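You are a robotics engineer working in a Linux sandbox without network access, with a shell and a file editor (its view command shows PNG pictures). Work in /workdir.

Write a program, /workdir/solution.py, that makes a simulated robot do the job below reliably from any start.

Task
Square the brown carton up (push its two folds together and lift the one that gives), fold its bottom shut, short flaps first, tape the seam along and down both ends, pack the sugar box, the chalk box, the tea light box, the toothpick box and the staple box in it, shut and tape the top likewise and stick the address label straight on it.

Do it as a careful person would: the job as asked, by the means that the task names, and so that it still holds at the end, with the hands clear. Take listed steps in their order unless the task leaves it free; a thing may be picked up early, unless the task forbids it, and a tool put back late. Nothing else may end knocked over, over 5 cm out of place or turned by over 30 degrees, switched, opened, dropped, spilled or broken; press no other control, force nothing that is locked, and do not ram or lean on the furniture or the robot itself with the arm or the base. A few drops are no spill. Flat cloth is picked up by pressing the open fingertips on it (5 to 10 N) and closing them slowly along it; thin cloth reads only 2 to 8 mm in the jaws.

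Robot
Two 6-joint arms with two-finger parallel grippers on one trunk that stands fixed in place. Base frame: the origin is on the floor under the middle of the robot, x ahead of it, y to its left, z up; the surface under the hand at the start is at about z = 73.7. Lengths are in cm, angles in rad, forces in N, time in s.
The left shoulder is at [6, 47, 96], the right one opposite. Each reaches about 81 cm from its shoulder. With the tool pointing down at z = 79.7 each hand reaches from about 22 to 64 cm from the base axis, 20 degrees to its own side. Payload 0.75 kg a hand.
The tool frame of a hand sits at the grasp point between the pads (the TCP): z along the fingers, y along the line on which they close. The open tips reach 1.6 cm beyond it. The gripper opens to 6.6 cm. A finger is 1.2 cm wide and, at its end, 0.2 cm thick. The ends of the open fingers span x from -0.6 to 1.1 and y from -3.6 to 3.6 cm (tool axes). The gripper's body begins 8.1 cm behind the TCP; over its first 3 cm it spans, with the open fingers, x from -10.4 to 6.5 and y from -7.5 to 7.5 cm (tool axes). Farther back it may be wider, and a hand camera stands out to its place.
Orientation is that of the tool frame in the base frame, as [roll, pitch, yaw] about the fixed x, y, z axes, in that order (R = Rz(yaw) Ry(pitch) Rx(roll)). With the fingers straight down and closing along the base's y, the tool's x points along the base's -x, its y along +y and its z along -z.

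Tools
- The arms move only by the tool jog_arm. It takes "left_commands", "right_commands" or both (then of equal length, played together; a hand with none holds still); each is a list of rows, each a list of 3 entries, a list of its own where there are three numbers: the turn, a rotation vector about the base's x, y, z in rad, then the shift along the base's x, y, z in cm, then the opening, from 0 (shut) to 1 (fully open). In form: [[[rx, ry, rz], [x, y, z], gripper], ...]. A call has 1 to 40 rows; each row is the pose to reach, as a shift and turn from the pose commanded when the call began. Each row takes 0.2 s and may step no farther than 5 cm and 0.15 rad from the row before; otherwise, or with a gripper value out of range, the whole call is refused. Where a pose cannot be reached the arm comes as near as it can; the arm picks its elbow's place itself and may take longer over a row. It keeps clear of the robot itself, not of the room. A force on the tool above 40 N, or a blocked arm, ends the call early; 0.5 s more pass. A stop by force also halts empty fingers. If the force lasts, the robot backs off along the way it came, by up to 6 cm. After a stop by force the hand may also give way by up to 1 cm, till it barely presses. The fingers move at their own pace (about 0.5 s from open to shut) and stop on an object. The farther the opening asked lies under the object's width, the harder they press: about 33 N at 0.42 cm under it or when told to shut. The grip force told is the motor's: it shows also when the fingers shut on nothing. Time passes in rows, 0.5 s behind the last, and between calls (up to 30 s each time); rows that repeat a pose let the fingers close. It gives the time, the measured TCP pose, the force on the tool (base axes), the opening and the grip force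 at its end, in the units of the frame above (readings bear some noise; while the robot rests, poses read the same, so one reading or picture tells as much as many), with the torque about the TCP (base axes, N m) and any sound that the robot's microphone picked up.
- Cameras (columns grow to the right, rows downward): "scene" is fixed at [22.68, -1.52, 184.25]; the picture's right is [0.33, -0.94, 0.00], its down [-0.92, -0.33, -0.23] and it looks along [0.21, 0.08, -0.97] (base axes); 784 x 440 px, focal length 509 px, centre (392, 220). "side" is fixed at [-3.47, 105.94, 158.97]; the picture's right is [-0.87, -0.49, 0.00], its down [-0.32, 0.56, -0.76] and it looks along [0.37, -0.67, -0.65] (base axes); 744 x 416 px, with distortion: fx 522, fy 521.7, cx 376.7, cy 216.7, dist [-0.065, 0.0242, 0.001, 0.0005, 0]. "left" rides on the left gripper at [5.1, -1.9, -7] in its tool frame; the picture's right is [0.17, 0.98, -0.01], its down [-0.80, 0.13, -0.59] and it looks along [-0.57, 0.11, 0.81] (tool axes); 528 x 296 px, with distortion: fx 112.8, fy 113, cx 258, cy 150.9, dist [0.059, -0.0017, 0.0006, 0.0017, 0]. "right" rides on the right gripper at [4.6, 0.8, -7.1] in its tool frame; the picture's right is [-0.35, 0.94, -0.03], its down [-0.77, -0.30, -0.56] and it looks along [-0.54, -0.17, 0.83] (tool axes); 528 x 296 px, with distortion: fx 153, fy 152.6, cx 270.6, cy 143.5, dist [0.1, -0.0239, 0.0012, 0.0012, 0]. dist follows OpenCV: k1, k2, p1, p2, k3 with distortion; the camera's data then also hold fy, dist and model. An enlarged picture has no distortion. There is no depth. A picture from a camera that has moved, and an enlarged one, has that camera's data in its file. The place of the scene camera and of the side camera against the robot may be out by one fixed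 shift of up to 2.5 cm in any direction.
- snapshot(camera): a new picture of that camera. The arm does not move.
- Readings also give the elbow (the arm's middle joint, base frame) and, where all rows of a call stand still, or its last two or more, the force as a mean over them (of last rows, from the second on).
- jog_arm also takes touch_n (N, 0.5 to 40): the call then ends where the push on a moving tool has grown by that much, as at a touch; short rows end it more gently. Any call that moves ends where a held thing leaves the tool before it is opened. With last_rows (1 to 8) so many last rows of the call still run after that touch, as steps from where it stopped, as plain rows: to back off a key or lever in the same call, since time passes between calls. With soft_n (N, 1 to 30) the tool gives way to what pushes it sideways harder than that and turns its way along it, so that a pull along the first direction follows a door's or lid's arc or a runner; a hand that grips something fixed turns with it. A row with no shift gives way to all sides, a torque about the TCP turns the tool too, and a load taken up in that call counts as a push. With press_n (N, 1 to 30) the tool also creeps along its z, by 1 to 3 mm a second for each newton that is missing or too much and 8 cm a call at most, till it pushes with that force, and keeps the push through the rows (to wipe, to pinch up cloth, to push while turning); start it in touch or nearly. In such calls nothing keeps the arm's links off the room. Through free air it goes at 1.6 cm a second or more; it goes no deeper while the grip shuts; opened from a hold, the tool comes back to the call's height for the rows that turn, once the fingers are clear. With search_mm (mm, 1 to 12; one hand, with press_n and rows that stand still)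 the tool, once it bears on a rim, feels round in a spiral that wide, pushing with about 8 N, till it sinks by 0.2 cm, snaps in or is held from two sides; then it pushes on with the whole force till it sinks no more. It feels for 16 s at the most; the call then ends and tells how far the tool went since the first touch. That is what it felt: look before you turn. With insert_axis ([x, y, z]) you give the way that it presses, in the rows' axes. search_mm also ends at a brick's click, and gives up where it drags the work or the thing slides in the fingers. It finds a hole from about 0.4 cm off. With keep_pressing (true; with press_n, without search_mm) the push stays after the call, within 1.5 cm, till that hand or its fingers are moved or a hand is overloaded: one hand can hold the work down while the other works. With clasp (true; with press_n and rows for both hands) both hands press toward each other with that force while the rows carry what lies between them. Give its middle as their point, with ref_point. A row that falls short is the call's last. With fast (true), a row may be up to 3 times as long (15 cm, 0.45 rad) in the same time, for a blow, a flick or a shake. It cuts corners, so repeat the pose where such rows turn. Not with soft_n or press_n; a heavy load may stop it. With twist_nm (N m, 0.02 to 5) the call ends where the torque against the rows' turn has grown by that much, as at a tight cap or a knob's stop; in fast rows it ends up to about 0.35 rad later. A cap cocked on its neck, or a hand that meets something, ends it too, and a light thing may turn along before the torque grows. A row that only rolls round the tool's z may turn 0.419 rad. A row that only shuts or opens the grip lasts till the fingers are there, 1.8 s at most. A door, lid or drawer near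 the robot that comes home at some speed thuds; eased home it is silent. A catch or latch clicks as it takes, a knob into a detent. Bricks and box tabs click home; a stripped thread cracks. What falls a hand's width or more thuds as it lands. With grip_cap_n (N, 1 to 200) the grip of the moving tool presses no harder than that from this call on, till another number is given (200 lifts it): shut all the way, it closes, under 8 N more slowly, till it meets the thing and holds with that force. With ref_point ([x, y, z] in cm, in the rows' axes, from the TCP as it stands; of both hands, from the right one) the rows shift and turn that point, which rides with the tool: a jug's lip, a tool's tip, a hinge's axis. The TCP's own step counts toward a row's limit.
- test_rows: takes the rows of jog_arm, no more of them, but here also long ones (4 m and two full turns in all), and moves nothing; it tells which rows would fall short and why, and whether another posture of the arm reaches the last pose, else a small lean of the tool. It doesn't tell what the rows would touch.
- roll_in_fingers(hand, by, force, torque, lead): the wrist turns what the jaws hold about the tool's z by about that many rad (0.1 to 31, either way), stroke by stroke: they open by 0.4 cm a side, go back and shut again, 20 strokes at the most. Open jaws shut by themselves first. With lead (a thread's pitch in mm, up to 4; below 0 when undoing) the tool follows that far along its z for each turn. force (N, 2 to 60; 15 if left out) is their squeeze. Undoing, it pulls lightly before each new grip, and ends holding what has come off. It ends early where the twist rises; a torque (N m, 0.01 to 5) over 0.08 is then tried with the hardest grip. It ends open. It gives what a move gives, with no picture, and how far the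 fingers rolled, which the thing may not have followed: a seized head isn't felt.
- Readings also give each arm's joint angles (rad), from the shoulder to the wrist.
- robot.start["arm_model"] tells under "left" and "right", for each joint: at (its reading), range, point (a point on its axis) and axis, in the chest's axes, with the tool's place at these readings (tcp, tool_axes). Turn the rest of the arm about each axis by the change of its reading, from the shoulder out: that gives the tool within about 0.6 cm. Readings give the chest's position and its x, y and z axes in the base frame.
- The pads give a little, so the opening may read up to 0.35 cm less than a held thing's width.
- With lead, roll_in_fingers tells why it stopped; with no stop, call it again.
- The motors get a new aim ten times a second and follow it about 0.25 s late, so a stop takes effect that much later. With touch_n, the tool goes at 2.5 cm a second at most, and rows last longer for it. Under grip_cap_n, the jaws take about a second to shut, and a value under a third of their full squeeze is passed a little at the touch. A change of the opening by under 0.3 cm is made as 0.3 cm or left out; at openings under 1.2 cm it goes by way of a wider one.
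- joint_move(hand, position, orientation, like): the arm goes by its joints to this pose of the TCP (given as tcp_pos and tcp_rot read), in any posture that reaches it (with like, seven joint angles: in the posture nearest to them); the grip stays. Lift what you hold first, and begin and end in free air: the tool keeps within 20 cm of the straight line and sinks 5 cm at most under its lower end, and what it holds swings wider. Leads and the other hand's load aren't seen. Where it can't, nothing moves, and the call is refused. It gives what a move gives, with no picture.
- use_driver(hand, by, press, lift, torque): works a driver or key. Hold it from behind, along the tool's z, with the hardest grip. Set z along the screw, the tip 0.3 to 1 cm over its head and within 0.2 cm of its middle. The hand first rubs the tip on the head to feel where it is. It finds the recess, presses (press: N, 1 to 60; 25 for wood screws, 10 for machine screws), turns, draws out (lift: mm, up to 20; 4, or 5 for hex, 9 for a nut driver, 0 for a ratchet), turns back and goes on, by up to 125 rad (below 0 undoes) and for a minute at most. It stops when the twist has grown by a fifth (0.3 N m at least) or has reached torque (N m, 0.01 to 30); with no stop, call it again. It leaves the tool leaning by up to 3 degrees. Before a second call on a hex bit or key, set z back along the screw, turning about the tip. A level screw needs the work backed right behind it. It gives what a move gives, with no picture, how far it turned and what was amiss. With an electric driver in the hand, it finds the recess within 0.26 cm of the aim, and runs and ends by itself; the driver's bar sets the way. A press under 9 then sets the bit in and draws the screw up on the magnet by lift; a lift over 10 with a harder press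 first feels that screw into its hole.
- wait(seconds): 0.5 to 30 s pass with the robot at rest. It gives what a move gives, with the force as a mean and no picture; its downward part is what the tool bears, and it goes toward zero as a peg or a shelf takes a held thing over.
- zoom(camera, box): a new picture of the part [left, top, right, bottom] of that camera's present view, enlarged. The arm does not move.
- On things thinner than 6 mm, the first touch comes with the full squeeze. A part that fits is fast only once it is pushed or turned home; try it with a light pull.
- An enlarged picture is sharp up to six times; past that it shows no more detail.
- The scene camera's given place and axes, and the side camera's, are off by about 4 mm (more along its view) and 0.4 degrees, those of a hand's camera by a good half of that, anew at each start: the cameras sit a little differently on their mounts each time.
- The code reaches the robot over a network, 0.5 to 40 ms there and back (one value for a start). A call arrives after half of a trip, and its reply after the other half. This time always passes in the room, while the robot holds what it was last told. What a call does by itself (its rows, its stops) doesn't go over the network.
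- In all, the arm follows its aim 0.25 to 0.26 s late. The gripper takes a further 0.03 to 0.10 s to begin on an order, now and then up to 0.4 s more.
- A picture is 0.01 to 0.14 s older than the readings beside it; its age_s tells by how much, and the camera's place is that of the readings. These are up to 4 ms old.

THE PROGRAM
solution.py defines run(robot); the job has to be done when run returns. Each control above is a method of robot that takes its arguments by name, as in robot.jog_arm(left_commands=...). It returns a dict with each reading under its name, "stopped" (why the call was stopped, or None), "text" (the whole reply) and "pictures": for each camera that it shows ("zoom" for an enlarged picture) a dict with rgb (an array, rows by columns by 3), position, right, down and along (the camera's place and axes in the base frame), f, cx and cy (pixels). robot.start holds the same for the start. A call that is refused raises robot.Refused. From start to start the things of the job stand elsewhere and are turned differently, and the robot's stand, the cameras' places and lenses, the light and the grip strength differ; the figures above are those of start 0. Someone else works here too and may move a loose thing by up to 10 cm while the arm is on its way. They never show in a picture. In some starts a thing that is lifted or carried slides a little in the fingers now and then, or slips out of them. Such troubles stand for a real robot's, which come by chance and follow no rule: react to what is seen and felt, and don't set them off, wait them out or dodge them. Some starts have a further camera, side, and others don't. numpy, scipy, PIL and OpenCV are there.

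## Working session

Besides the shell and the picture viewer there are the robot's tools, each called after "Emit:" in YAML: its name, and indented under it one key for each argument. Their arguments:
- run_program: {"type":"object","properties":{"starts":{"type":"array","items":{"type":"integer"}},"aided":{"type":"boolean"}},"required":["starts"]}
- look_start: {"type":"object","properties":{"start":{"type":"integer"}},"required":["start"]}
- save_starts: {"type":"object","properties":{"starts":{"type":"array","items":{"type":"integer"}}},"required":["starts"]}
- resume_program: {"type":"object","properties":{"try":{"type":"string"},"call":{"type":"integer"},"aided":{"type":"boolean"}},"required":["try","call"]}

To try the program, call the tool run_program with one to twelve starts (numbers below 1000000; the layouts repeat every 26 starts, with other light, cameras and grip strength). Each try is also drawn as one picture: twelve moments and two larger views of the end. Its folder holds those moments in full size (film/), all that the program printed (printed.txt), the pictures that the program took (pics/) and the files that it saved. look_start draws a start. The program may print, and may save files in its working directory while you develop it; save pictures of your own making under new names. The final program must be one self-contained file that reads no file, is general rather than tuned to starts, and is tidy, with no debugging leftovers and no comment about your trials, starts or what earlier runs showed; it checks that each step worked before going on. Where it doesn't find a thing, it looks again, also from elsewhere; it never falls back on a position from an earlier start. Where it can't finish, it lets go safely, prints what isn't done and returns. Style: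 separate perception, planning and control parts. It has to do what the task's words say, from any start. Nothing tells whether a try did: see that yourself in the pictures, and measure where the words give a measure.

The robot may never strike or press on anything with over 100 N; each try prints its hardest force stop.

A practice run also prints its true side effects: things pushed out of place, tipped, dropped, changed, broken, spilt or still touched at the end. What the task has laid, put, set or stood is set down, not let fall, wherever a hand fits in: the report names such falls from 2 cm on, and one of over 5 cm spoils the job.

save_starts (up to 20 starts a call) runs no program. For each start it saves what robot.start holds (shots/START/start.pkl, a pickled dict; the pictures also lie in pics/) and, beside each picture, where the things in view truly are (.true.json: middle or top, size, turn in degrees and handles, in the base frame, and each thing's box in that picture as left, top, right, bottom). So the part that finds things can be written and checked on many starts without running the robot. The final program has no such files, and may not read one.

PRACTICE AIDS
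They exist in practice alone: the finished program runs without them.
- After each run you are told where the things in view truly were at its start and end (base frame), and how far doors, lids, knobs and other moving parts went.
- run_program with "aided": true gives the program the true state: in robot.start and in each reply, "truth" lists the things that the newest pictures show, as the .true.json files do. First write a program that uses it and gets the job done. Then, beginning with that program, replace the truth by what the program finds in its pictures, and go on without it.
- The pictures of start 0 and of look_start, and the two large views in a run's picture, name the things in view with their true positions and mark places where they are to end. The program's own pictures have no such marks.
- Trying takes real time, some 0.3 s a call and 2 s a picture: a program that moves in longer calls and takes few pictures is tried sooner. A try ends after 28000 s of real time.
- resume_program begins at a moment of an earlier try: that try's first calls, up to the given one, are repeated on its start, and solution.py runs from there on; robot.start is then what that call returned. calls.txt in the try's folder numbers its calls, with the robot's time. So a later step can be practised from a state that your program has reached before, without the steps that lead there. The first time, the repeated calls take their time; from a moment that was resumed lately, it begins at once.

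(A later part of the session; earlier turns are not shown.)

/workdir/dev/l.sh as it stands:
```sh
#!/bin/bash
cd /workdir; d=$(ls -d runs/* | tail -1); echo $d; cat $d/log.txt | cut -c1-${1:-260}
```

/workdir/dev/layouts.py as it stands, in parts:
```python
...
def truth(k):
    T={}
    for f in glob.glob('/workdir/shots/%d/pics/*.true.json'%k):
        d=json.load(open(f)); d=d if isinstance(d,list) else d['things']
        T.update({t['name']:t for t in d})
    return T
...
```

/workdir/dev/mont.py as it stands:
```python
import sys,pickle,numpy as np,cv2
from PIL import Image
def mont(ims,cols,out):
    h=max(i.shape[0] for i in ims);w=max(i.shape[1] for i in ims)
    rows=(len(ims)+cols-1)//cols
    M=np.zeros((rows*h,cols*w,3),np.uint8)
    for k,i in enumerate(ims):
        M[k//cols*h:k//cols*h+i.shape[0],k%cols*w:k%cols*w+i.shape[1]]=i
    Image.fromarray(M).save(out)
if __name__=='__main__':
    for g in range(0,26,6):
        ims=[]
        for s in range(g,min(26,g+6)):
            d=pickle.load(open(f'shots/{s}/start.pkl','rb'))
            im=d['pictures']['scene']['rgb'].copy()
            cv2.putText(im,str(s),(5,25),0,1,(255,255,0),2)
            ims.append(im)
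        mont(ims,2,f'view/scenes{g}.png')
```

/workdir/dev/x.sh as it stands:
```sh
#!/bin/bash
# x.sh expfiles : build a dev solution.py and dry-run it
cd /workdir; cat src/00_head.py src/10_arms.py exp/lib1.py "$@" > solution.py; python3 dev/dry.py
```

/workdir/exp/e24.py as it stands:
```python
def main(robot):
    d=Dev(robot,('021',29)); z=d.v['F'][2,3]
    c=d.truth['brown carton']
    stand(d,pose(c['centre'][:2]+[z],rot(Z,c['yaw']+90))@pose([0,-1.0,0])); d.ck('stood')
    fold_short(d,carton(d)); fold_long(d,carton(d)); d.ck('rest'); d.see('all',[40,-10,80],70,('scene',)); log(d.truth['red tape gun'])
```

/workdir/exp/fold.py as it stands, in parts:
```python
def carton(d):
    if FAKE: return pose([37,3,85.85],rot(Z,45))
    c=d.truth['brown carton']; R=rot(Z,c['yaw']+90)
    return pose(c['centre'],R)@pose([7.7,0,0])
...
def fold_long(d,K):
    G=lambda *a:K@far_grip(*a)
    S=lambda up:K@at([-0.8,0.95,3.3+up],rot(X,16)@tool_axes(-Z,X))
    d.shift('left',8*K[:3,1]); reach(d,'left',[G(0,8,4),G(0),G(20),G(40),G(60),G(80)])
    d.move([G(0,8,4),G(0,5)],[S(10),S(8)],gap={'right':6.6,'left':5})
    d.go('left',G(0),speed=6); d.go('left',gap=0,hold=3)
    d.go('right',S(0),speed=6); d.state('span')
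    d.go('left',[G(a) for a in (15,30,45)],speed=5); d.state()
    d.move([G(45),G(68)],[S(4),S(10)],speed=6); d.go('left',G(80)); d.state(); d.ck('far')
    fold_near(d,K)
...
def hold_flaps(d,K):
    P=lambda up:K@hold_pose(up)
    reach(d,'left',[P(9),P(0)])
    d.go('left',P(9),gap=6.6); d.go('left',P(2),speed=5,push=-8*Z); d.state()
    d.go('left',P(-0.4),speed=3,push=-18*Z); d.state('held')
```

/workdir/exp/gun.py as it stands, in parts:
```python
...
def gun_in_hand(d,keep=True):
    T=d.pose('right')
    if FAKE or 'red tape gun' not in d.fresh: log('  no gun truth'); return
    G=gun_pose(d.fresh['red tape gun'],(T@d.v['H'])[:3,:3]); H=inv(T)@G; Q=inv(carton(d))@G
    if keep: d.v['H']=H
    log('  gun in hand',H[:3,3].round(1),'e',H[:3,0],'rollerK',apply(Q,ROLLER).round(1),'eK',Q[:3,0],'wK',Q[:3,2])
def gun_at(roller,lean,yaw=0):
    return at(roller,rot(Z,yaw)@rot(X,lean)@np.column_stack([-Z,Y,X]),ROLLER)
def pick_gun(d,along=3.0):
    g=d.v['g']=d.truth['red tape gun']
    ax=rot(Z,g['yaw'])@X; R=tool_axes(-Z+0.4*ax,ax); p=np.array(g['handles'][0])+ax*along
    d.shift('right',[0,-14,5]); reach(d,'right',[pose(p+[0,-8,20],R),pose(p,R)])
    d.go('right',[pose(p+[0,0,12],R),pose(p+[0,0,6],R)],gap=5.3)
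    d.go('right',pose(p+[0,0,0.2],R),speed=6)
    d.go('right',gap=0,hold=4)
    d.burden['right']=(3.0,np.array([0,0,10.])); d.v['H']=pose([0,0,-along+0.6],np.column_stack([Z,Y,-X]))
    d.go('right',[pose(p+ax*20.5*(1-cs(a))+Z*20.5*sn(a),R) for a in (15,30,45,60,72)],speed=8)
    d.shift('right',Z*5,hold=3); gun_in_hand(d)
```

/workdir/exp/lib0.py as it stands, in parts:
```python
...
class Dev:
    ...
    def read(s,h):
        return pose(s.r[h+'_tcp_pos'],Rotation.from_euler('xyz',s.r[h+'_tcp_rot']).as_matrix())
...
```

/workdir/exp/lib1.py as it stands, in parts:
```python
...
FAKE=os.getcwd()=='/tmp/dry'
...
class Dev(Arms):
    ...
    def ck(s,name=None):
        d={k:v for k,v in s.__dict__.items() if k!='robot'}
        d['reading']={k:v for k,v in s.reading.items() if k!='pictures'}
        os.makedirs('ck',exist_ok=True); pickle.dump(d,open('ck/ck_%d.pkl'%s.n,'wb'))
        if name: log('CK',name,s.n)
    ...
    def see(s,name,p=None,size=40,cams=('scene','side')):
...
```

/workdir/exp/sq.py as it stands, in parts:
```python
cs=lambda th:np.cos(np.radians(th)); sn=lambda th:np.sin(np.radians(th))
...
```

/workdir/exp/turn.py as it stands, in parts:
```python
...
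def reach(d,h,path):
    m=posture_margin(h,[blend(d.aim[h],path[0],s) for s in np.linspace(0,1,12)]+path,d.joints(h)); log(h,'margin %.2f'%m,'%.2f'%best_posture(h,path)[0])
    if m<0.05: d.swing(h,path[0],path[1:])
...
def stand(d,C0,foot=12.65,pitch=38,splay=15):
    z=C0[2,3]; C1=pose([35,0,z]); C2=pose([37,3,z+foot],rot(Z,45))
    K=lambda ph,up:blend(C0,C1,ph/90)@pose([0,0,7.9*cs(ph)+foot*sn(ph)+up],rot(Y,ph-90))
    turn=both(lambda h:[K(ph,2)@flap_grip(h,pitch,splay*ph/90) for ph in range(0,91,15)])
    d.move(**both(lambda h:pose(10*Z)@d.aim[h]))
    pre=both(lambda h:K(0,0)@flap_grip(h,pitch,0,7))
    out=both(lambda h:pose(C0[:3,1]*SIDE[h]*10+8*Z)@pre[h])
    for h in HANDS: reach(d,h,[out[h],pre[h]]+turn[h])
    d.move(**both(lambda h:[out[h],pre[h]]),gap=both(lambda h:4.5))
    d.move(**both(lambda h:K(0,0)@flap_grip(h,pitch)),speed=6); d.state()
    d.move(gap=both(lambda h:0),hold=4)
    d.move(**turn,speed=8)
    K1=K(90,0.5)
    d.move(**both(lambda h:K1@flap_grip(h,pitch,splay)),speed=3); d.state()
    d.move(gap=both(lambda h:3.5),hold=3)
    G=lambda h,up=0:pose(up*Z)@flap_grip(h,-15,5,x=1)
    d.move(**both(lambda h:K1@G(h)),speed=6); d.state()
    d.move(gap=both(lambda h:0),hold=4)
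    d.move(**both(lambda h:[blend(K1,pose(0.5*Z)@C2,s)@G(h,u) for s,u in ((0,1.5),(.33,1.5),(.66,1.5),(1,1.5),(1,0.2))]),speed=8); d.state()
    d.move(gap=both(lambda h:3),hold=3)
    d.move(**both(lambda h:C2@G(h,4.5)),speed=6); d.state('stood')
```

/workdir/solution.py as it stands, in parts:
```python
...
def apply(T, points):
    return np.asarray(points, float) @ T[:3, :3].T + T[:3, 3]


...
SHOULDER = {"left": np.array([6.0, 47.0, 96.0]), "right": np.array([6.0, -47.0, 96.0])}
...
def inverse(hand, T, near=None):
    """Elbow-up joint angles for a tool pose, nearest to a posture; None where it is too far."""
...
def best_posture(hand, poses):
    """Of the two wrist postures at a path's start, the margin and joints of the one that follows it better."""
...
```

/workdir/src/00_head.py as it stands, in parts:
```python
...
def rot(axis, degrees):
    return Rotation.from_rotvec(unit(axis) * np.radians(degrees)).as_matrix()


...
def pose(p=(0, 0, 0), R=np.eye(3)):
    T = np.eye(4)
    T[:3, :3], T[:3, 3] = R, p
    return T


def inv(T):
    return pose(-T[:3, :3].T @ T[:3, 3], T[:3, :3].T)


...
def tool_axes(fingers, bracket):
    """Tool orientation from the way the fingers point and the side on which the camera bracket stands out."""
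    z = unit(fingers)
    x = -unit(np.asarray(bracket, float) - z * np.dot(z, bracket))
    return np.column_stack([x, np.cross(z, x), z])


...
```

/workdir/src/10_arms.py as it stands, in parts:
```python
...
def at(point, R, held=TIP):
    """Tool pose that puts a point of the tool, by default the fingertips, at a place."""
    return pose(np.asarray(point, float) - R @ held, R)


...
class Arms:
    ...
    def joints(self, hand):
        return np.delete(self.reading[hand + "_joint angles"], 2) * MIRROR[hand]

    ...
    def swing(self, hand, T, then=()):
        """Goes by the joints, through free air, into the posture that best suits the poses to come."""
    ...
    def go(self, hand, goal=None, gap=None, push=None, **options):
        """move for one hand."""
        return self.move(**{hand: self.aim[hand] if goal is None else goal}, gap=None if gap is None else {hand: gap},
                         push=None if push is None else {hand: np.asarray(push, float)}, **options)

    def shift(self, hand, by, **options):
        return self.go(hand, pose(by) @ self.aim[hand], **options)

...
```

View /workdir/view/a.png

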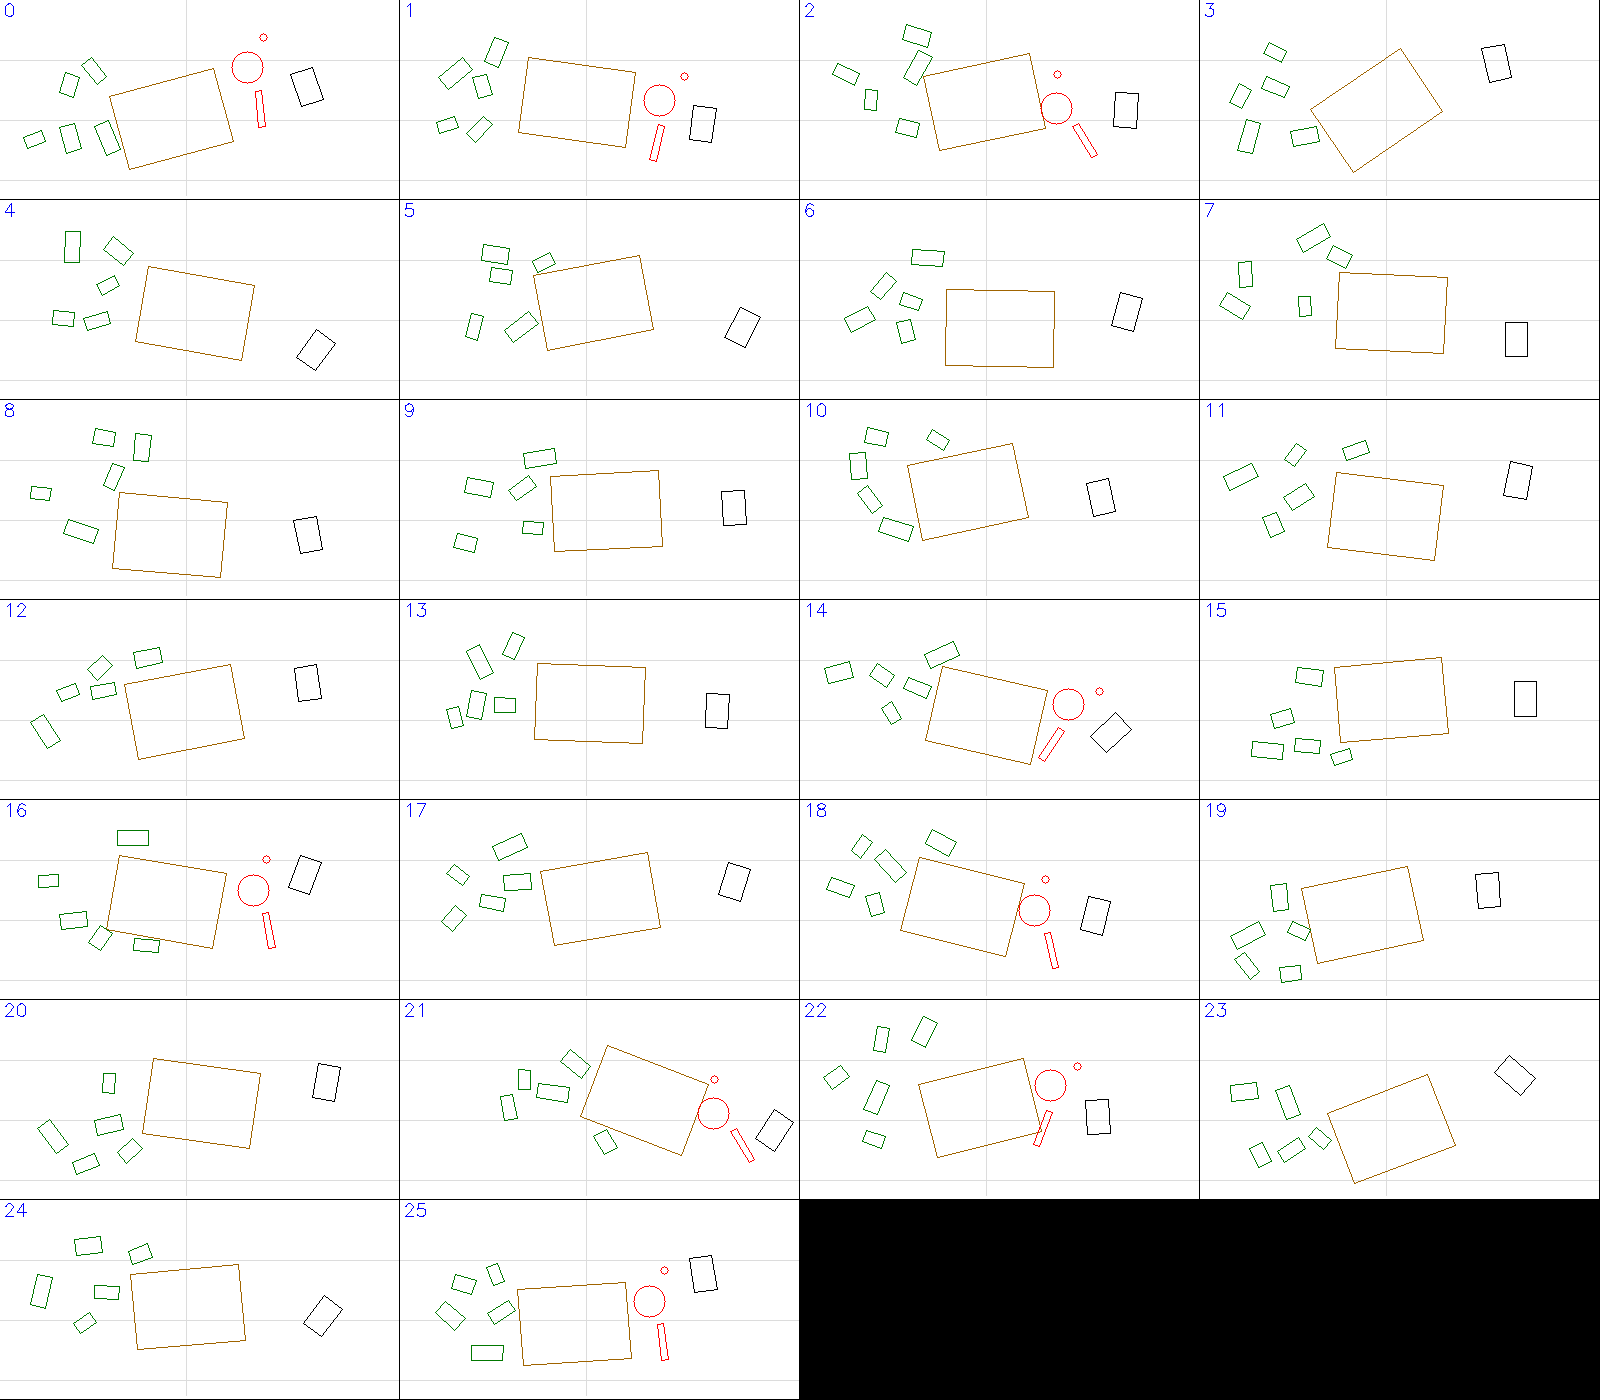

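```bash
cd /workdir && sed -i 's/C2=pose(\[37,3,/C2=pose([36,0.5,/' exp/turn.py && sed -i 's/pose(\[37,3,85.85\]/pose([36.5,1,85.85]/; s/S=lambda up:K@at(\[-0.8,0.95,3.3+up\],rot(X,16)/S=lambda up:K@at([-0.8,0.95,3.3+up],rot(Y,np.interp(up,[3,8],[0,-15]))@rot(X,16)/' exp/fold.py && dev/x.sh exp/sq.py exp/turn.py exp/fold.py exp/gun.py exp/e24.py
```

```text
DRY call 32 left 1.1 cam platform 5 / 6
DRY call 32 right 1.1 cam platform 5 / 6
DRY call 33 left 1.1 cam platform 0 / 5
DRY call 33 right 1.1 cam platform 0 / 5
DRY call 44 arms 2.9 rail rail 5 / 6
DRY call 45 arms 1.3 rail rail 2 / 3
DRY call 47 arms 1.5 rail rail 0 / 3
DRY swing 50 left
DRY call 55 arms 3.2 finger finger 8 / 9
DRY call 56 arms 3.4 finger finger 0 / 10
DRY call 60 arms 2.4 finger finger 3 / 4
DRY call 61 arms 1.0 finger finger 3 / 4
DRY call 62 arms 1.0 finger finger 0 / 4
DRY call 63 arms 1.5 finger finger 0 / 7
DRY ok
```

Emit:
resume_program:
  try: "021_start8"
  call: 29
  aided: true

```text
start 8: the program ran to its end; ended at 130 s after 40 calls; force stops 0; side effects: none; picture: runs/043_start8/film.png
truly, at the start (base frame, cm): brown carton middle [35.6, 12.9, 73.4], turned -95.0 degrees; sugar box middle [36.2, 35.0, 75.0], turned 71.0 degrees; brown carton inside top [31.1, 13.2, 81.0], turned -95.0 degrees; chalk box middle [64.1, 14.6, 74.3], turned -6.0 degrees; tea light box middle [54.4, 24.1, 74.9], turned -22.0 degrees; toothpick box middle [67.4, 27.3, 74.9], turned 80.0 degrees; staple box middle [48.9, 48.4, 74.5], turned 83.0 degrees; address label middle [35.0, -40.8, 80.7], turned -79.0 degrees; brown carton back bottom flap middle [25.5, -1.4, 74.3], turned to 0.0 degrees (shut 90.0, open 0.0); brown carton back wall middle [34.4, -2.1, 74.3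], turned to 178.0 degrees (shut 90.0, open 0.0); brown carton front bottom flap middle [26.7, 13.6, 73.4], turned to 0.0 degrees (shut 90.0, open 0.0); brown carton back top flap middle [43.3, -2.8, 74.3], turned to 0.0 degrees (shut 90.0, open 0.0); brown carton left bottom flap middle [27.3, 16.5, 74.0], turned to 0.0 degrees (shut 90.0, open 0.0); brown carton left wall middle [35.8, 15.9, 74.0], turned to 2.0 degrees (shut 90.0, open 0.0); brown carton front top flap middle [44.4, 12.2, 73.4], turned to 0.0 degrees (shut 90.0, open 0.0); brown carton left top flap middle [44.3, 15.2, 74.0], turned to 0.0 degrees (shut 90.0, open 0.0)
truly, at the end (base frame, cm): brown carton middle [31.9, -4.7, 85.8], turned -44.0 degrees; sugar box middle [36.2, 35.0, 75.0], turned 71.0 degrees; brown carton inside top [37.2, 0.9, 90.3], turned -44.0 degrees; chalk box middle [64.1, 14.6, 74.3], turned -6.0 degrees; tea light box middle [54.4, 24.1, 74.9], turned -22.0 degrees; toothpick box middle [67.4, 27.3, 74.9], turned 80.0 degrees; staple box middle [48.9, 48.4, 74.5], turned 83.0 degrees; address label middle [35.0, -40.8, 80.7], turned -79.0 degrees; brown carton left bottom flap middle [32.3, 5.4, 90.6], turned to 88.2 degrees (shut 90.0, open 0.0); brown carton front bottom flap middle [34.0, -2.5, 93.2], turned to 52.5 degrees (shut 90.0, open 0.0); brown carton back bottom flap middle [40.6, 4.0, 93.2], turned to 53.0 degrees (shut 90.0, open 0.0); brown carton left wall middle [29.6, 8.1, 85.8], turned to 88.5 degrees (shut 90.0, open 0.0); brown carton right bottom flap middle [42.3, -3.9, 90.6], turned to 88.2 degrees (shut 90.0, open 0.0); brown carton back wall middle [42.7, 6.2, 85.8], turned to 91.5 degrees (shut 90.0, open 0.0); brown carton left top flap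 middle [29.6, 8.1, 77.3], turned to -0.0 degrees (shut 90.0, open 0.0); brown carton front top flap middle [31.9, -4.6, 77.0], turned to 1.2 degrees (shut 90.0, open 0.0)
truly, parts that move: brown carton back bottom flap turns from 90 (shut) to 0 (open) degrees: 0 at the start, -0.9 to 90.3 on the way, 53 at the end; brown carton back wall turns from 90 (shut) to 0 (open) degrees: 178 at the start, 90.8 to 178 on the way, 91.5 at the end; brown carton front bottom flap turns from 90 (shut) to 0 (open) degrees: 0 at the start, -1.5 to 89.4 on the way, 52.5 at the end; brown carton back top flap turns from 90 (shut) to 0 (open) degrees: 0 at the start, -1.1 to 1.3 on the way, 1.3 at the end; brown carton left bottom flap turns from 90 (shut) to 0 (open) degrees: 0 at the start, -13.8 to 140.9 on the way, 88.2 at the end; brown carton left wall turns from 90 (shut) to 0 (open) degrees: 2 at the start, 2 to 89.1 on the way, 88.5 at the end; brown carton front top flap turns from 90 (shut) to 0 (open) degrees: 0 at the start, 0 to 1.9 on the way, 1.2 at the end; brown carton left top flap turns from 90 (shut) to 0 (open) degrees: 0 at the start, 0 to 0 on the way, -0 at the end
```

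```bash
cd /workdir && dev/l.sh 250 | grep -v '^#' ; python3 dev/v.py c=4 s=0.7 g=0.7 'v*'
```

```text
runs/043_start8
left margin 0.23 0.23
right margin 0.23 0.23
  ==  bw=96.1 lw=83.9 rw=83.9 ([36.7, 13.8, 73.4], -96.0, 0) 
  ==  bw=91.2 lb=-13.8 lw=88.8 rb=-13.9 rw=88.8 ([28.1, -0.3, 85.9], -88.0, 90) 
  ==  bw=92.5 lb=-1.5 lw=87.5 rb=-1.4 rw=87.5 ([28.1, 0.0, 85.8], -88.0, 90) 
  ==  bw=92.0 lb=-4.6 lw=88.0 rb=-5.8 rw=88.0 ([31.2, -4.2, 85.9], -43.0, 89) 
  == stood bw=92.3 lb=-1.0 lw=87.7 rb=-0.7 rw=87.7 ([31.3, -4.2, 85.8], -43.0, 90) 
CK stood 41
  == 40 bw=93.5 lb=33.2 lw=86.6 rb=30.1 rw=86.5 ([31.6, -4.6, 85.8], -42.0, 90) 
  == 100 bb=-0.9 bw=92.5 fb=-1.5 lb=97.4 lw=87.5 rb=91.7 rw=87.5 ([31.8, -4.7, 85.8], -42.0, 90) 
  == 135 bb=-0.9 bw=92.5 fb=-1.5 lb=140.2 lw=87.5 rb=127.4 rw=87.5 ([31.8, -4.7, 85.8], -42.0, 90) 
  == back bb=-0.9 bw=92.6 fb=-1.5 lb=82.3 lw=87.4 rb=74.6 rw=87.4 ([31.7, -4.6, 85.8], -42.0, 90) 
CK short 48
left margin -3.01 0.27
  == span bw=92.4 fb=-1.5 lb=89.6 lw=87.6 rb=94.8 rw=87.6 ([32.4, -4.2, 85.8], -41.0, 90) 
  ==  bb=41.3 bw=92.6 fb=-1.5 ft=1.9 lb=90.0 lw=87.4 rb=94.5 rw=87.4 ([32.3, -4.5, 85.8], -41.0, 90) 
  ==  bb=78.4 bt=1.0 bw=92.3 fb=-1.5 lb=88.5 lw=87.7 rb=89.4 ([32.1, -4.7, 85.8], -41.0, 90) 
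CK far 57
right margin 0.51 0.51
  == 20 bb=80.8 bt=-1.1 bw=92.6 fb=24.4 lb=88.7 lw=87.4 rb=89.5 ([32.0, -4.7, 86.1], -41.0, 91) 
  == 55 bb=80.6 bt=1.3 bw=92.6 fb=52.1 lb=88.8 lw=87.4 rb=89.5 ([32.0, -4.7, 85.8], -41.0, 90) 
  == 80 bb=80.7 bw=92.6 fb=75.0 lb=89.3 lw=87.4 rb=89.5 rw=87.4 ([32.0, -4.6, 85.8], -41.0, 90) 
  ==  bb=75.0 bw=92.6 fb=75.4 lb=89.3 lw=87.4 rb=89.3 rw=87.4 ([32.0, -4.7, 85.8], -41.0, 90) 
  ==  bb=74.8 bw=91.5 fb=75.6 lb=89.1 lw=88.5 rb=89.1 rw=88.5 ([31.8, -4.8, 85.8], -43.0, 90) 
  ==  bb=90.3 bw=91.5 fb=89.3 lb=90.0 lw=88.5 rb=90.0 rw=88.5 ([31.9, -4.7, 85.8], -43.0, 90) 
  == rest bb=53.0 bw=91.5 fb=52.5 lb=88.2 lw=88.5 rb=88.2 rw=88.5 ([31.9, -4.7, 85.8], -44.0, 90) 
CK rest 68
  == all bb=53.0 bw=91.5 fb=52.5 lb=88.2 lw=88.5 rb=88.2 rw=88.5 ([31.9, -4.7, 85.8], -44.0, 90) 
{'name': 'red tape gun', 'centre': [44.7, -23.9, 76.1], 'size': [30.7, 12.5, 5.8], 'yaw': -18.0, 'tilt': 0, 'foot_top_z': [73.2, 79.0], 'handles': [[35.3, -22.7, 76.1]]}
/workdir/runs/043_start8 2
```

View /workdir/view/a.png

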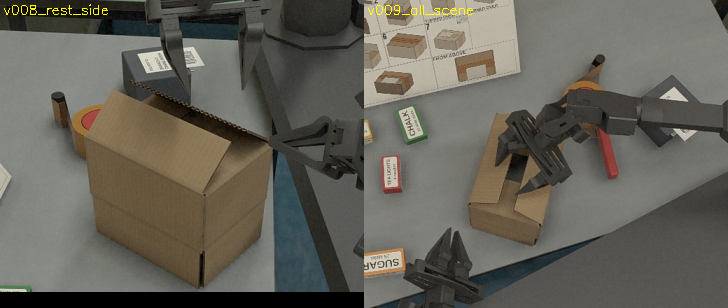

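```bash
cd /workdir && python3 - <<'E'
s=open('exp/gun.py').read()
s=s[:s.index('def gun_at')]+'''def gun_at(roller,lean,yaw=0):
    return at(roller,rot(Z,yaw)@rot(X,-lean)@np.column_stack([-Z,-Y,-X]),ROLLER)
def pitched(az,p): return rot(Z,az)@rot(Y,-p)@tool_axes(-Z,X)
def pick_gun(d,along=4.5):
    g=d.v['g']=d.truth['red tape gun']; az=g['yaw']+180
    ax=rot(Z,g['yaw'])@X; p=np.array(g['handles'][0])+ax*along; L=24.5-along
    R=pitched(az,0); up=[pose(p+ax*L*(1-cs(a))+Z*L*sn(a),pitched(az,min(a,20))) for a in (10,20,35,50,62)]
    d.shift('right',[0,-14,3]); reach(d,'right',[pose(p+[0,-8,24],R),pose(p,R)]+up)
    d.go('right',[pose(p+[0,-8,24],R),pose(p+[0,0,12],R),pose(p+[0,0,6],R)],gap=5.3)
    d.go('right',pose(p+[0,0,0.0],R),speed=6)
    d.go('right',gap=0,hold=4)
    d.burden['right']=(3.0,np.array([4,0,4.])); d.v['H']=inv(pose(p,R))@pose(g['handles'][0],rot(Z,g['yaw']))
    q=np.array([40,-32,108.])
    d.go('right',up+[pose(q,pitched(az,20))],speed=8); d.see('up',q-8*Z,45,('scene',)); gun_in_hand(d)
    d.go('right',[pose(q,pitched(a,b)) for a,b in ((110,25),(45,40),(45,90))]); d.see('up',q-8*Z,45,('scene',)); gun_in_hand(d)
'''
open('exp/gun.py','w').write(s)
E
cat > exp/e25.py <<'E'
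def main(robot):
    d=Dev(robot,('043',70)); K=carton(d)
    pick_gun(d); d.ck('gun')
    hold_flaps(d,K)
    W=lambda *a:K@gun_at(*a)@inv(d.v['H'])
    d.go('right',[W([0,-20,3],5),W([0,-14,1],5)],speed=8); d.see('pre',K[:3,3]+[5,-5,10],45,('scene','side','right')); gun_in_hand(d); d.ck('pre')
    if FAKE:
        for p,l in (([0,-12,1],5),([0,-12,6.6],5),([0,-6,6.6],20),([0,12,6.6],20),([0,12,1],60)): d.go('right',W(p,l)); print(d.joints('right'))
E
dev/x.sh exp/sq.py exp/turn.py exp/fold.py exp/gun.py exp/e25.py
```

```text
ine 490, in main
    d=Dev(robot,('043',70)); K=carton(d)
  File "/workdir/dev/dry.py", line 43, in ini
    def ini(d,*a,**k): f.d=d; init(d,*a,**k)
                              ~~~~^^^^^^^^^^
  File "/workdir/solution.py", line 287, in __init__
    s.__dict__.update(pickle.load(open(glob.glob('/workdir/runs/%s*/**/ck_%d.pkl'%ck,recursive=True)[0],'rb')))
                                       ~~~~~~~~~~~~~~~~~~~~~~~~~~~~~~~~~~~~~~~~~~~~~~~~~~~~~~~~~~~~~^^^
IndexError: list index out of range
```

```bash
cd /workdir && tail -2 runs/043*/calls.txt | cut -c1-100; sed -i "s/'043',70/'043',69/" exp/e25.py; dev/x.sh exp/sq.py exp/turn.py exp/fold.py exp/gun.py exp/e25.py
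```

```text
68 130.3 s zoom
69 130.5 s zoom
DRY swing 71 right
DRY swing 79 left
DRY call 83 right margin -0.06 [ 0.7   0.19  2.02  2.99  0.66 -3.11]
DRY call 87 right margin -0.13 [ 0.75  0.18  2.02  3.08  0.65 -3.18]
[ 0.75  0.2   2.02  3.08  0.65 -3.18]
DRY call 88 right margin -0.11 [ 0.75  0.11  1.97  3.07  0.56 -3.17]
[ 0.75  0.1   1.94  3.06  0.47 -3.16]
DRY call 89 right margin -0.93 [ 1.06  0.13  1.87  3.69  0.54 -3.98]
DRY call 89 arms 2.9 bracket plate 3 / 4
[ 1.05  0.14  1.9   3.69  0.53 -3.98]
DRY call 90 right margin -1.49 [ 1.45  0.38  1.5   4.3   0.74 -4.54]
DRY call 90 arms 0.0 forearm finger 5 / 6
[ 1.45  0.39  1.53  4.31  0.73 -4.54]
DRY call 91 right margin -2.13 [ 1.62  0.8   1.19  4.33  0.93 -5.19]
DRY call 91 arms 0.1 cam roll 2 / 7
[ 1.62  0.81  1.21  4.34  0.92 -5.18]
DRY ok/workdir/solution.py:303: UserWarning: Gimbal lock detected. Setting third angle to zero since it is not possible to uniquely determine all angles.
  r=getattr(s.robot,name)(**k); s.n+=1; s.note(r); return r
```

```bash
cd /workdir && cat > /tmp/r.py <<'E'
import os; os.chdir('/tmp'); exec(open('/workdir/solution.py').read())
for c in ((37,1),(37,-4)):
 for z in (85.85,78.65):
  print(c,z)
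  for yaw in (15,25,35,45,55):
    K=pose([*c,z],rot(Z,yaw)); row=[]
    for rel in (30,40,50,60,70,80,90):
        H=inv(pose([0,0,0],pitched(0,rel)))@pose([0,0,4.5],gun_at([0,0,0],0)[:3,:3])
        P=[K@gun_at(p,l)@inv(H) for p,l in (([0,-14,1],5),([0,-12,6.6],5),([0,-6,6.6],12),([0,0,6.6],15),([0,6,6.6],15),([0,12.5,6.6],15),([0,12.5,1],25))]
        m,q=best_posture('right',P); sp=max(np.linalg.norm(T[:3,3]-T[:3,2]*19.97-SHOULDER['right']) for T in P)
        row.append('%5.2f/%2.0f'%(m,sp))
    print(' ',yaw,*row)
E
python3 /tmp/r.py
```

```text
(37, 1) 85.85
  15 -1.00/75 -1.00/73 -1.00/70 -1.00/68 -1.00/65 -1.00/63 -1.00/61
  25 -1.00/72 -1.00/69 -1.00/66 -1.00/63 -1.00/61  0.32/59  0.38/57
  35 -1.00/68 -1.00/65 -1.00/62  0.19/59  0.12/56  0.21/54  0.43/52
  45 -1.00/64 -1.00/61  0.41/58  0.12/55 -0.02/52  0.08/49  0.37/47
  55 -1.00/61  0.49/57  0.48/54  0.25/51  0.02/48  0.07/45  0.36/44
(37, 1) 78.65
  15 -1.00/73 -1.00/71 -1.00/68 -1.00/66 -1.00/64 -1.00/62 -0.01/60
  25 -1.00/70 -1.00/67 -1.00/64 -1.00/62  0.18/59  0.26/57  0.29/56
  35 -1.00/66 -1.00/63  0.14/60  0.11/57  0.19/55  0.39/53  0.45/51
  45 -1.00/62  0.39/58  0.19/55 -0.08/53  0.02/50  0.31/48  0.58/47
  55  0.50/57  0.53/54  0.28/51  0.09/48  0.01/45  0.30/43  0.58/42
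(37, -4) 85.85
  15 -1.00/71 -1.00/68 -1.00/66 -1.00/63 -0.01/60  0.35/58  0.40/56
  25 -1.00/67 -1.00/64 -1.00/62  0.31/59  0.29/56  0.39/54  0.56/52
  35 -1.00/63  0.00/60  0.37/57  0.11/54  0.05/52  0.15/49  0.42/47
  45  0.16/60  0.58/57  0.38/53  0.13/50  0.03/47  0.14/45  0.40/43
  55  0.56/57  0.72/53  0.48/50  0.26/47  0.00/44  0.13/41  0.39/39
(37, -4) 78.65
  15 -1.00/69 -1.00/66 -1.00/64 -1.00/61  0.22/59  0.29/57  0.31/55
  25 -1.00/65 -1.00/62  0.23/59  0.26/57  0.36/54  0.47/52  0.46/51
  35 -1.00/61  0.42/58  0.15/55  0.03/52  0.13/50  0.38/48  0.59/46
  45  0.52/57  0.43/54  0.16/51  0.02/48  0.08/45  0.36/43  0.64/42
  55  0.71/53  0.50/50  0.29/46  0.03/43  0.06/40  0.35/38  0.63/37
```

```bash
cd /workdir && python3 - <<'E'
s=open('exp/gun.py').read()
s=s[:s.index('def pick_gun')]+'''def pick_gun(d,along=5.8):
    g=d.v['g']=d.truth['red tape gun']; G0=pose(g['handles'][0],rot(Z,g['yaw']))
    grip=pose([along,0,0],tool_axes(-Z,X*BR)); H=d.v['H']=inv(grip)
    nose=np.array([24.3,-4,-2.9])
    T=lambda a,b,up=0:pose(up*Z)@G0@pose(nose,rot(Y,a)@rot(X,b))@pose(-nose)@grip
    d.shift('right',[0,-14,3]); reach(d,'right',[pose(-8*Y)@T(0,0,24),T(0,0),T(30,0)])
    d.go('right',[pose(-8*Y)@T(0,0,24),T(0,0,12),T(0,0,6)],gap=5.3)
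    d.go('right',T(0,0),speed=6)
    d.go('right',gap=0,hold=4)
    d.burden['right']=(3.0,apply(H,[11,1,0]))
    d.go('right',T(0,0,14),speed=6,hold=4); d.see('up',apply(G0,[10,0,10]),40,('scene','right')); gun_in_hand(d)
BR=1
'''
open('exp/gun.py','w').write(s)
E
cat > exp/e25.py <<'E'
def main(robot):
    d=Dev(robot,('043',69)); K=carton(d)
    pick_gun(d); d.ck('gun')
E
cat > /tmp/r.py <<'E'
import os; os.chdir('/tmp'); exec(open('/workdir/solution.py').read())
K=pose([37,1,85.85],rot(Z,45))
for BR in (1,-1):
  grip=pose([5.8,0,0],tool_axes(-Z,X*BR))
  P=[K@gun_at(p,l)@grip for p,l in (([0,-14,1],5),([0,-12,6.6],5),([0,0,6.6],15),([0,12.5,6.6],15),([0,12.5,1],25),([0,12.5,1],80))]
  m,q=best_posture('right',P); print(BR,m)
  for T in P: q=inverse('right',T,q); print(q)
  print('pick',inverse('right',pose([35,-23,76],rot(Z,-18))@grip))
E
dev/x.sh exp/sq.py exp/turn.py exp/fold.py exp/gun.py exp/e25.py; python3 /tmp/r.py
```

```text
DRY ok
1 -1.2694532398601441
[0.68 0.24 2.02 2.98 0.69 0.04]
[0.74 0.13 1.95 3.04 0.51 0.  ]
[ 1.14  0.2   1.85  3.82  0.59 -0.85]
[ 1.41  0.37  1.59  4.23  0.72 -1.22]
[ 1.46  0.52  1.57  4.16  0.83 -1.27]
[ 1.64  0.99  1.07  4.32  0.96 -2.35]
pick [0.57 0.56 1.85 0.   0.73 0.89]
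-1 0.2287826766395309
[ 0.68  0.24  2.02 -0.16 -0.69  0.04]
[ 0.74  0.13  1.95 -0.1  -0.51  0.  ]
[ 1.14  0.2   1.85  0.68 -0.59 -0.85]
[ 1.41  0.37  1.59  1.09 -0.72 -1.22]
[ 1.46  0.52  1.57  1.02 -0.83 -1.27]
[ 1.64  0.99  1.07  1.18 -0.96 -2.35]
pick [ 0.57  0.56  1.85  0.    0.73 -2.26]
```

```bash
cd /workdir && sed -i 's/^BR=1/BR=-1/' exp/gun.py; dev/x.sh exp/sq.py exp/turn.py exp/fold.py exp/gun.py exp/e25.py
```

```text
DRY swing 71 right
DRY ok
```

Emit:
resume_program:
  try: "043_start8"
  call: 69
  aided: true

```text
start 8: the program ran to its end; ended at 145 s after 8 calls; force stops 0; side effects: tape gun is still touched; picture: runs/044_start8/film.png
truly, at the start (base frame, cm): brown carton middle [35.6, 12.9, 73.4], turned -95.0 degrees; sugar box middle [36.2, 35.0, 75.0], turned 71.0 degrees; brown carton inside top [31.1, 13.2, 81.0], turned -95.0 degrees; chalk box middle [64.1, 14.6, 74.3], turned -6.0 degrees; tea light box middle [54.4, 24.1, 74.9], turned -22.0 degrees; toothpick box middle [67.4, 27.3, 74.9], turned 80.0 degrees; staple box middle [48.9, 48.4, 74.5], turned 83.0 degrees; address label middle [35.0, -40.8, 80.7], turned -79.0 degrees; brown carton back bottom flap middle [25.5, -1.4, 74.3], turned to 0.0 degrees (shut 90.0, open 0.0); brown carton back wall middle [34.4, -2.1, 74.3], turned to 178.0 degrees (shut 90.0, open 0.0); brown carton front bottom flap middle [26.7, 13.6, 73.4], turned to 0.0 degrees (shut 90.0, open 0.0); brown carton back top flap middle [43.3, -2.8, 74.3], turned to 0.0 degrees (shut 90.0, open 0.0); brown carton left bottom flap middle [27.3, 16.5, 74.0], turned to 0.0 degrees (shut 90.0, open 0.0); brown carton left wall middle [35.8, 15.9, 74.0], turned to 2.0 degrees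 (shut 90.0, open 0.0); brown carton front top flap middle [44.4, 12.2, 73.4], turned to 0.0 degrees (shut 90.0, open 0.0); brown carton left top flap middle [44.3, 15.2, 74.0], turned to 0.0 degrees (shut 90.0, open 0.0)
truly, at the end (base frame, cm): brown carton middle [31.9, -4.7, 85.8], turned -44.0 degrees; sugar box middle [36.2, 35.0, 75.0], turned 71.0 degrees; brown carton inside top [37.2, 0.9, 90.3], turned -44.0 degrees; chalk box middle [64.1, 14.6, 74.3], turned -6.0 degrees; tea light box middle [54.4, 24.1, 74.9], turned -22.0 degrees; toothpick box middle [67.4, 27.3, 74.9], turned 80.0 degrees; staple box middle [48.9, 48.4, 74.5], turned 83.0 degrees; address label middle [35.0, -40.8, 80.7], turned -79.0 degrees; red tape gun middle [44.2, -23.7, 86.6], turned -16.0 degrees; brown carton right wall middle [45.0, -6.6, 85.8], turned to 88.5 degrees (shut 90.0, open 0.0); brown carton left bottom flap middle [32.3, 5.4, 90.6], turned to 88.2 degrees (shut 90.0, open 0.0); brown carton right bottom flap middle [42.3, -3.9, 90.6], turned to 88.2 degrees (shut 90.0, open 0.0); label feeder middle [37.5, -40.3, 76.9], turned -79.0 degrees; brown carton left wall middle [29.6, 8.1, 85.8], turned to 88.5 degrees (shut 90.0, open 0.0); brown carton right top flap middle [45.0, -6.6, 77.3], turned to 0.0 degrees (shut 90.0, open 0.0); brown carton back bottom flap middle [40.6, 4.0, 93.2], turned to 53.0 degrees (shut 90.0, open 0.0)
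truly, parts that move: brown carton back bottom flap turns from 90 (shut) to 0 (open) degrees: 0 at the start, -0.9 to 90.3 on the way, 53 at the end; brown carton back wall turns from 90 (shut) to 0 (open) degrees: 178 at the start, 90.8 to 178 on the way, 91.5 at the end; brown carton front bottom flap turns from 90 (shut) to 0 (open) degrees: 0 at the start, -1.5 to 89.4 on the way, 52.5 at the end; brown carton back top flap turns from 90 (shut) to 0 (open) degrees: 0 at the start, -1.1 to 1.3 on the way, 1.3 at the end; brown carton left bottom flap turns from 90 (shut) to 0 (open) degrees: 0 at the start, -13.8 to 140.9 on the way, 88.2 at the end; brown carton left wall turns from 90 (shut) to 0 (open) degrees: 2 at the start, 2 to 89.1 on the way, 88.5 at the end; brown carton front top flap turns from 90 (shut) to 0 (open) degrees: 0 at the start, 0 to 1.9 on the way, 1.2 at the end; brown carton left top flap turns from 90 (shut) to 0 (open) degrees: 0 at the start, 0 to 0 on the way, -0 at the end
```

```bash
cd /workdir && dev/l.sh 200 ; python3 dev/v.py c=4 s=0.8 g=0.7 'v*'
```

```text
runs/044_start8
#70 r [ 32.7  -7.8 103.5] e [-0.01  0.05 -0.04] 0.2 F [4 4 0] o 6.6
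right margin -0.98 0.51
#72 r [ 41.1 -24.6  80.4] e [ 0.06 -0.02 -0.07] 0.4 F [1 0 2] o 5.3
#73 r [ 40.9 -24.6  74.7] e [-0.2  -0.03  0.2 ] 0.4 F [1 1 2] o 5.3
#74 r [ 40.8 -24.6  74.6] e [-0.22 -0.02  0.1 ] 0.3 F [-1  0  4] o 2.18
#75 r [ 41.  -24.4  88.3] e [-0.03  0.13 -0.2 ] 0.3 F [ 1  0 -8] o 2.18
  == up bb=53.0 lb=88.2 lw=88.5 rb=88.2 rw=88.5 ([31.9, -4.7, 85.8], -44.0, 90) 
  gun in hand [-2.7  0.2 -4. ] e [ 0.63 -0.02  0.78] rollerK [-13.2 -32.4 -10.2] eK [ 0.29 -0.55 -0.78] wK [ 0.4  -0.67  0.62]
CK gun 77
/workdir/runs/044_start8 2
```

View /workdir/view/a.png

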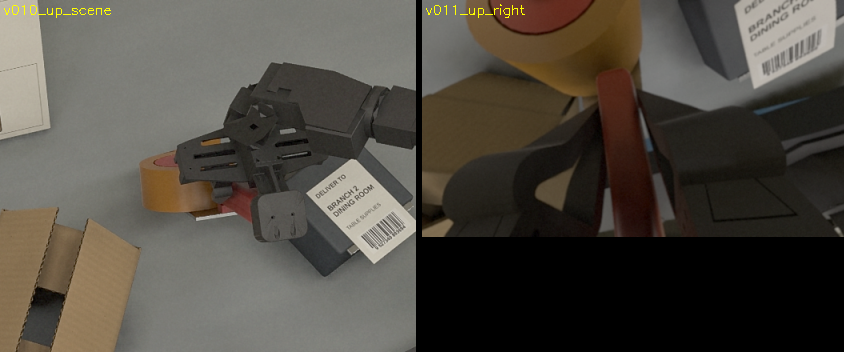

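```bash
cd /workdir && python3 - <<'E'
s=open('exp/gun.py').read()
s=s[:s.index('def pick_gun')]+'''def pick_gun(d,along=4.3):
    g=d.v['g']=d.truth['red tape gun']; az=g['yaw']+180
    ax=rot(Z,g['yaw'])@X; p=np.array(g['handles'][0])+ax*along+0.2*Z; L=24.5-along
    R=pitched(az,0); up=[pose(p+ax*L*(1-cs(a))*0.5+Z*L*sn(a),pitched(az,min(a,20))) for a in (10,20,35,50,62)]
    d.shift('right',[0,-14,3]); reach(d,'right',[pose(p+[0,-8,24],R),pose(p,R)]+up)
    d.go('right',[pose(p+[0,-8,24],R),pose(p+[0,0,12],R),pose(p+[0,0,6],R)],gap=5.3)
    d.go('right',pose(p,R),speed=6)
    d.go('right',gap=0,hold=4)
    d.burden['right']=(3.0,np.array([6,0,2.])); d.v['H']=inv(pose(p,R))@pose(g['handles'][0],rot(Z,g['yaw']))
    q=np.array([42,-30,108.])
    def look(): d.see('up',q-8*Z,45,('right','scene')); gun_in_hand(d)
    d.go('right',up+[pose(q,pitched(az,20))],speed=8); look()
    d.go('right',[pose(q,pitched(a,b)) for a,b in ((100,20),(25,25))])
    d.swing('right',pose(q,pitched(25,80)))
    d.go('right',pose(q+[3,1,6],pitched(25,120)),hold=2); look()
'''
open('exp/gun.py','w').write(s)
E
cat > exp/e25.py <<'E'
def main(robot):
    d=Dev(robot,('043',69)); K=carton(d)
    pick_gun(d); d.ck('gun')
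    hold_flaps(d,K)
    W=lambda *a:K@gun_at(*a)@inv(d.v['H'])
    d.go('right',[W([0,-20,3],5),W([0,-14,1],5)],speed=8); d.see('pre',K[:3,3]+[5,-5,10],45,('right','side','scene')); gun_in_hand(d); d.ck('pre')
    if FAKE:
        for p,l in (([0,-12,1],5),([0,-12,6.6],5),([0,-6,6.6],20)): d.go('right',W(p,l)); print(d.joints('right'))
E
dev/x.sh exp/sq.py exp/turn.py exp/fold.py exp/gun.py exp/e25.py
```

```text
DRY swing 71 right
DRY swing 79 right
DRY swing 83 left
[ 0.75  0.19  2.03 -0.06 -0.65 -0.04]
[ 0.75  0.09  1.95 -0.08 -0.47 -0.01]
DRY call 93 arms 2.9 bracket plate 3 / 4
[ 1.06  0.13  1.9   0.56 -0.53 -0.85]
DRY ok
```

Emit:
resume_program:
  try: "043_start8"
  call: 69
  aided: true

```text
start 8: the program ran to its end; ended at 168 s after 21 calls; force stops 0; side effects: branch carton back bottom is still touched; branch carton front bottom is still touched; tape gun is still touched; picture: runs/045_start8/film.png
truly, at the start (base frame, cm): brown carton middle [35.6, 12.9, 73.4], turned -95.0 degrees; sugar box middle [36.2, 35.0, 75.0], turned 71.0 degrees; brown carton inside top [31.1, 13.2, 81.0], turned -95.0 degrees; chalk box middle [64.1, 14.6, 74.3], turned -6.0 degrees; tea light box middle [54.4, 24.1, 74.9], turned -22.0 degrees; toothpick box middle [67.4, 27.3, 74.9], turned 80.0 degrees; staple box middle [48.9, 48.4, 74.5], turned 83.0 degrees; address label middle [35.0, -40.8, 80.7], turned -79.0 degrees; brown carton back bottom flap middle [25.5, -1.4, 74.3], turned to 0.0 degrees (shut 90.0, open 0.0); brown carton back wall middle [34.4, -2.1, 74.3], turned to 178.0 degrees (shut 90.0, open 0.0); brown carton front bottom flap middle [26.7, 13.6, 73.4], turned to 0.0 degrees (shut 90.0, open 0.0); brown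 carton back top flap middle [43.3, -2.8, 74.3], turned to 0.0 degrees (shut 90.0, open 0.0); brown carton left bottom flap middle [27.3, 16.5, 74.0], turned to 0.0 degrees (shut 90.0, open 0.0); brown carton left wall middle [35.8, 15.9, 74.0], turned to 2.0 degrees (shut 90.0, open 0.0); brown carton front top flap middle [44.4, 12.2, 73.4], turned to 0.0 degrees (shut 90.0, open 0.0); brown carton left top flap middle [44.3, 15.2, 74.0], turned to 0.0 degrees (shut 90.0, open 0.0)
truly, at the end (base frame, cm): brown carton middle [31.9, -4.7, 85.8], turned -44.0 degrees; sugar box middle [36.2, 35.0, 75.0], turned 71.0 degrees; brown carton inside top [37.2, 0.9, 90.3], turned -44.0 degrees; chalk box middle [64.1, 14.6, 74.3], turned -6.0 degrees; tea light box middle [54.4, 24.1, 74.9], turned -22.0 degrees; toothpick box middle [67.4, 27.3, 74.9], turned 80.0 degrees; staple box middle [48.9, 48.4, 74.5], turned 83.0 degrees; address label middle [35.0, -40.8, 80.7], turned -79.0 degrees; brown carton left bottom flap middle [32.3, 5.5, 90.5], turned to 90.0 degrees (shut 90.0, open 0.0); brown carton front bottom flap middle [34.5, -1.9, 90.9], turned to 89.3 degrees (shut 90.0, open 0.0); brown carton back bottom flap middle [40.1, 3.4, 90.9], turned to 90.3 degrees (shut 90.0, open 0.0); red tape gun middle [49.5, -11.1, 100.5], turned -56.0 degrees; brown carton left wall middle [29.6, 8.2, 85.8], turned to 88.5 degrees (shut 90.0, open 0.0); brown carton back wall middle [42.8, 6.2, 85.8], turned to 91.5 degrees (shut 90.0, open 0.0); brown carton right bottom flap middle [42.4, -3.9, 90.5], turned to 90.0 degrees (shut 90.0, open 0.0); brown carton left top flap middle [29.6, 8.2, 77.3], turned to -0.0 degrees (shut 90.0, open 0.0)
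truly, parts that move: brown carton back bottom flap turns from 90 (shut) to 0 (open) degrees: 0 at the start, 0 to 90.3 on the way, 90.3 at the end; brown carton back wall turns from 90 (shut) to 0 (open) degrees: 178 at the start, 91.5 to 178 on the way, 91.5 at the end; brown carton front bottom flap turns from 90 (shut) to 0 (open) degrees: 0 at the start, 0 to 89.3 on the way, 89.3 at the end; brown carton back top flap turns from 90 (shut) to 0 (open) degrees: 0 at the start, 0 to 0 on the way, 0 at the end; brown carton left bottom flap turns from 90 (shut) to 0 (open) degrees: 0 at the start, 0 to 90 on the way, 90 at the end; brown carton left wall turns from 90 (shut) to 0 (open) degrees: 2 at the start, 2 to 88.5 on the way, 88.5 at the end; brown carton front top flap turns from 90 (shut) to 0 (open) degrees: 0 at the start, 0 to 1.2 on the way, 1.2 at the end; brown carton left top flap turns from 90 (shut) to 0 (open) degrees: 0 at the start, 0 to 0 on the way, -0 at the end
```

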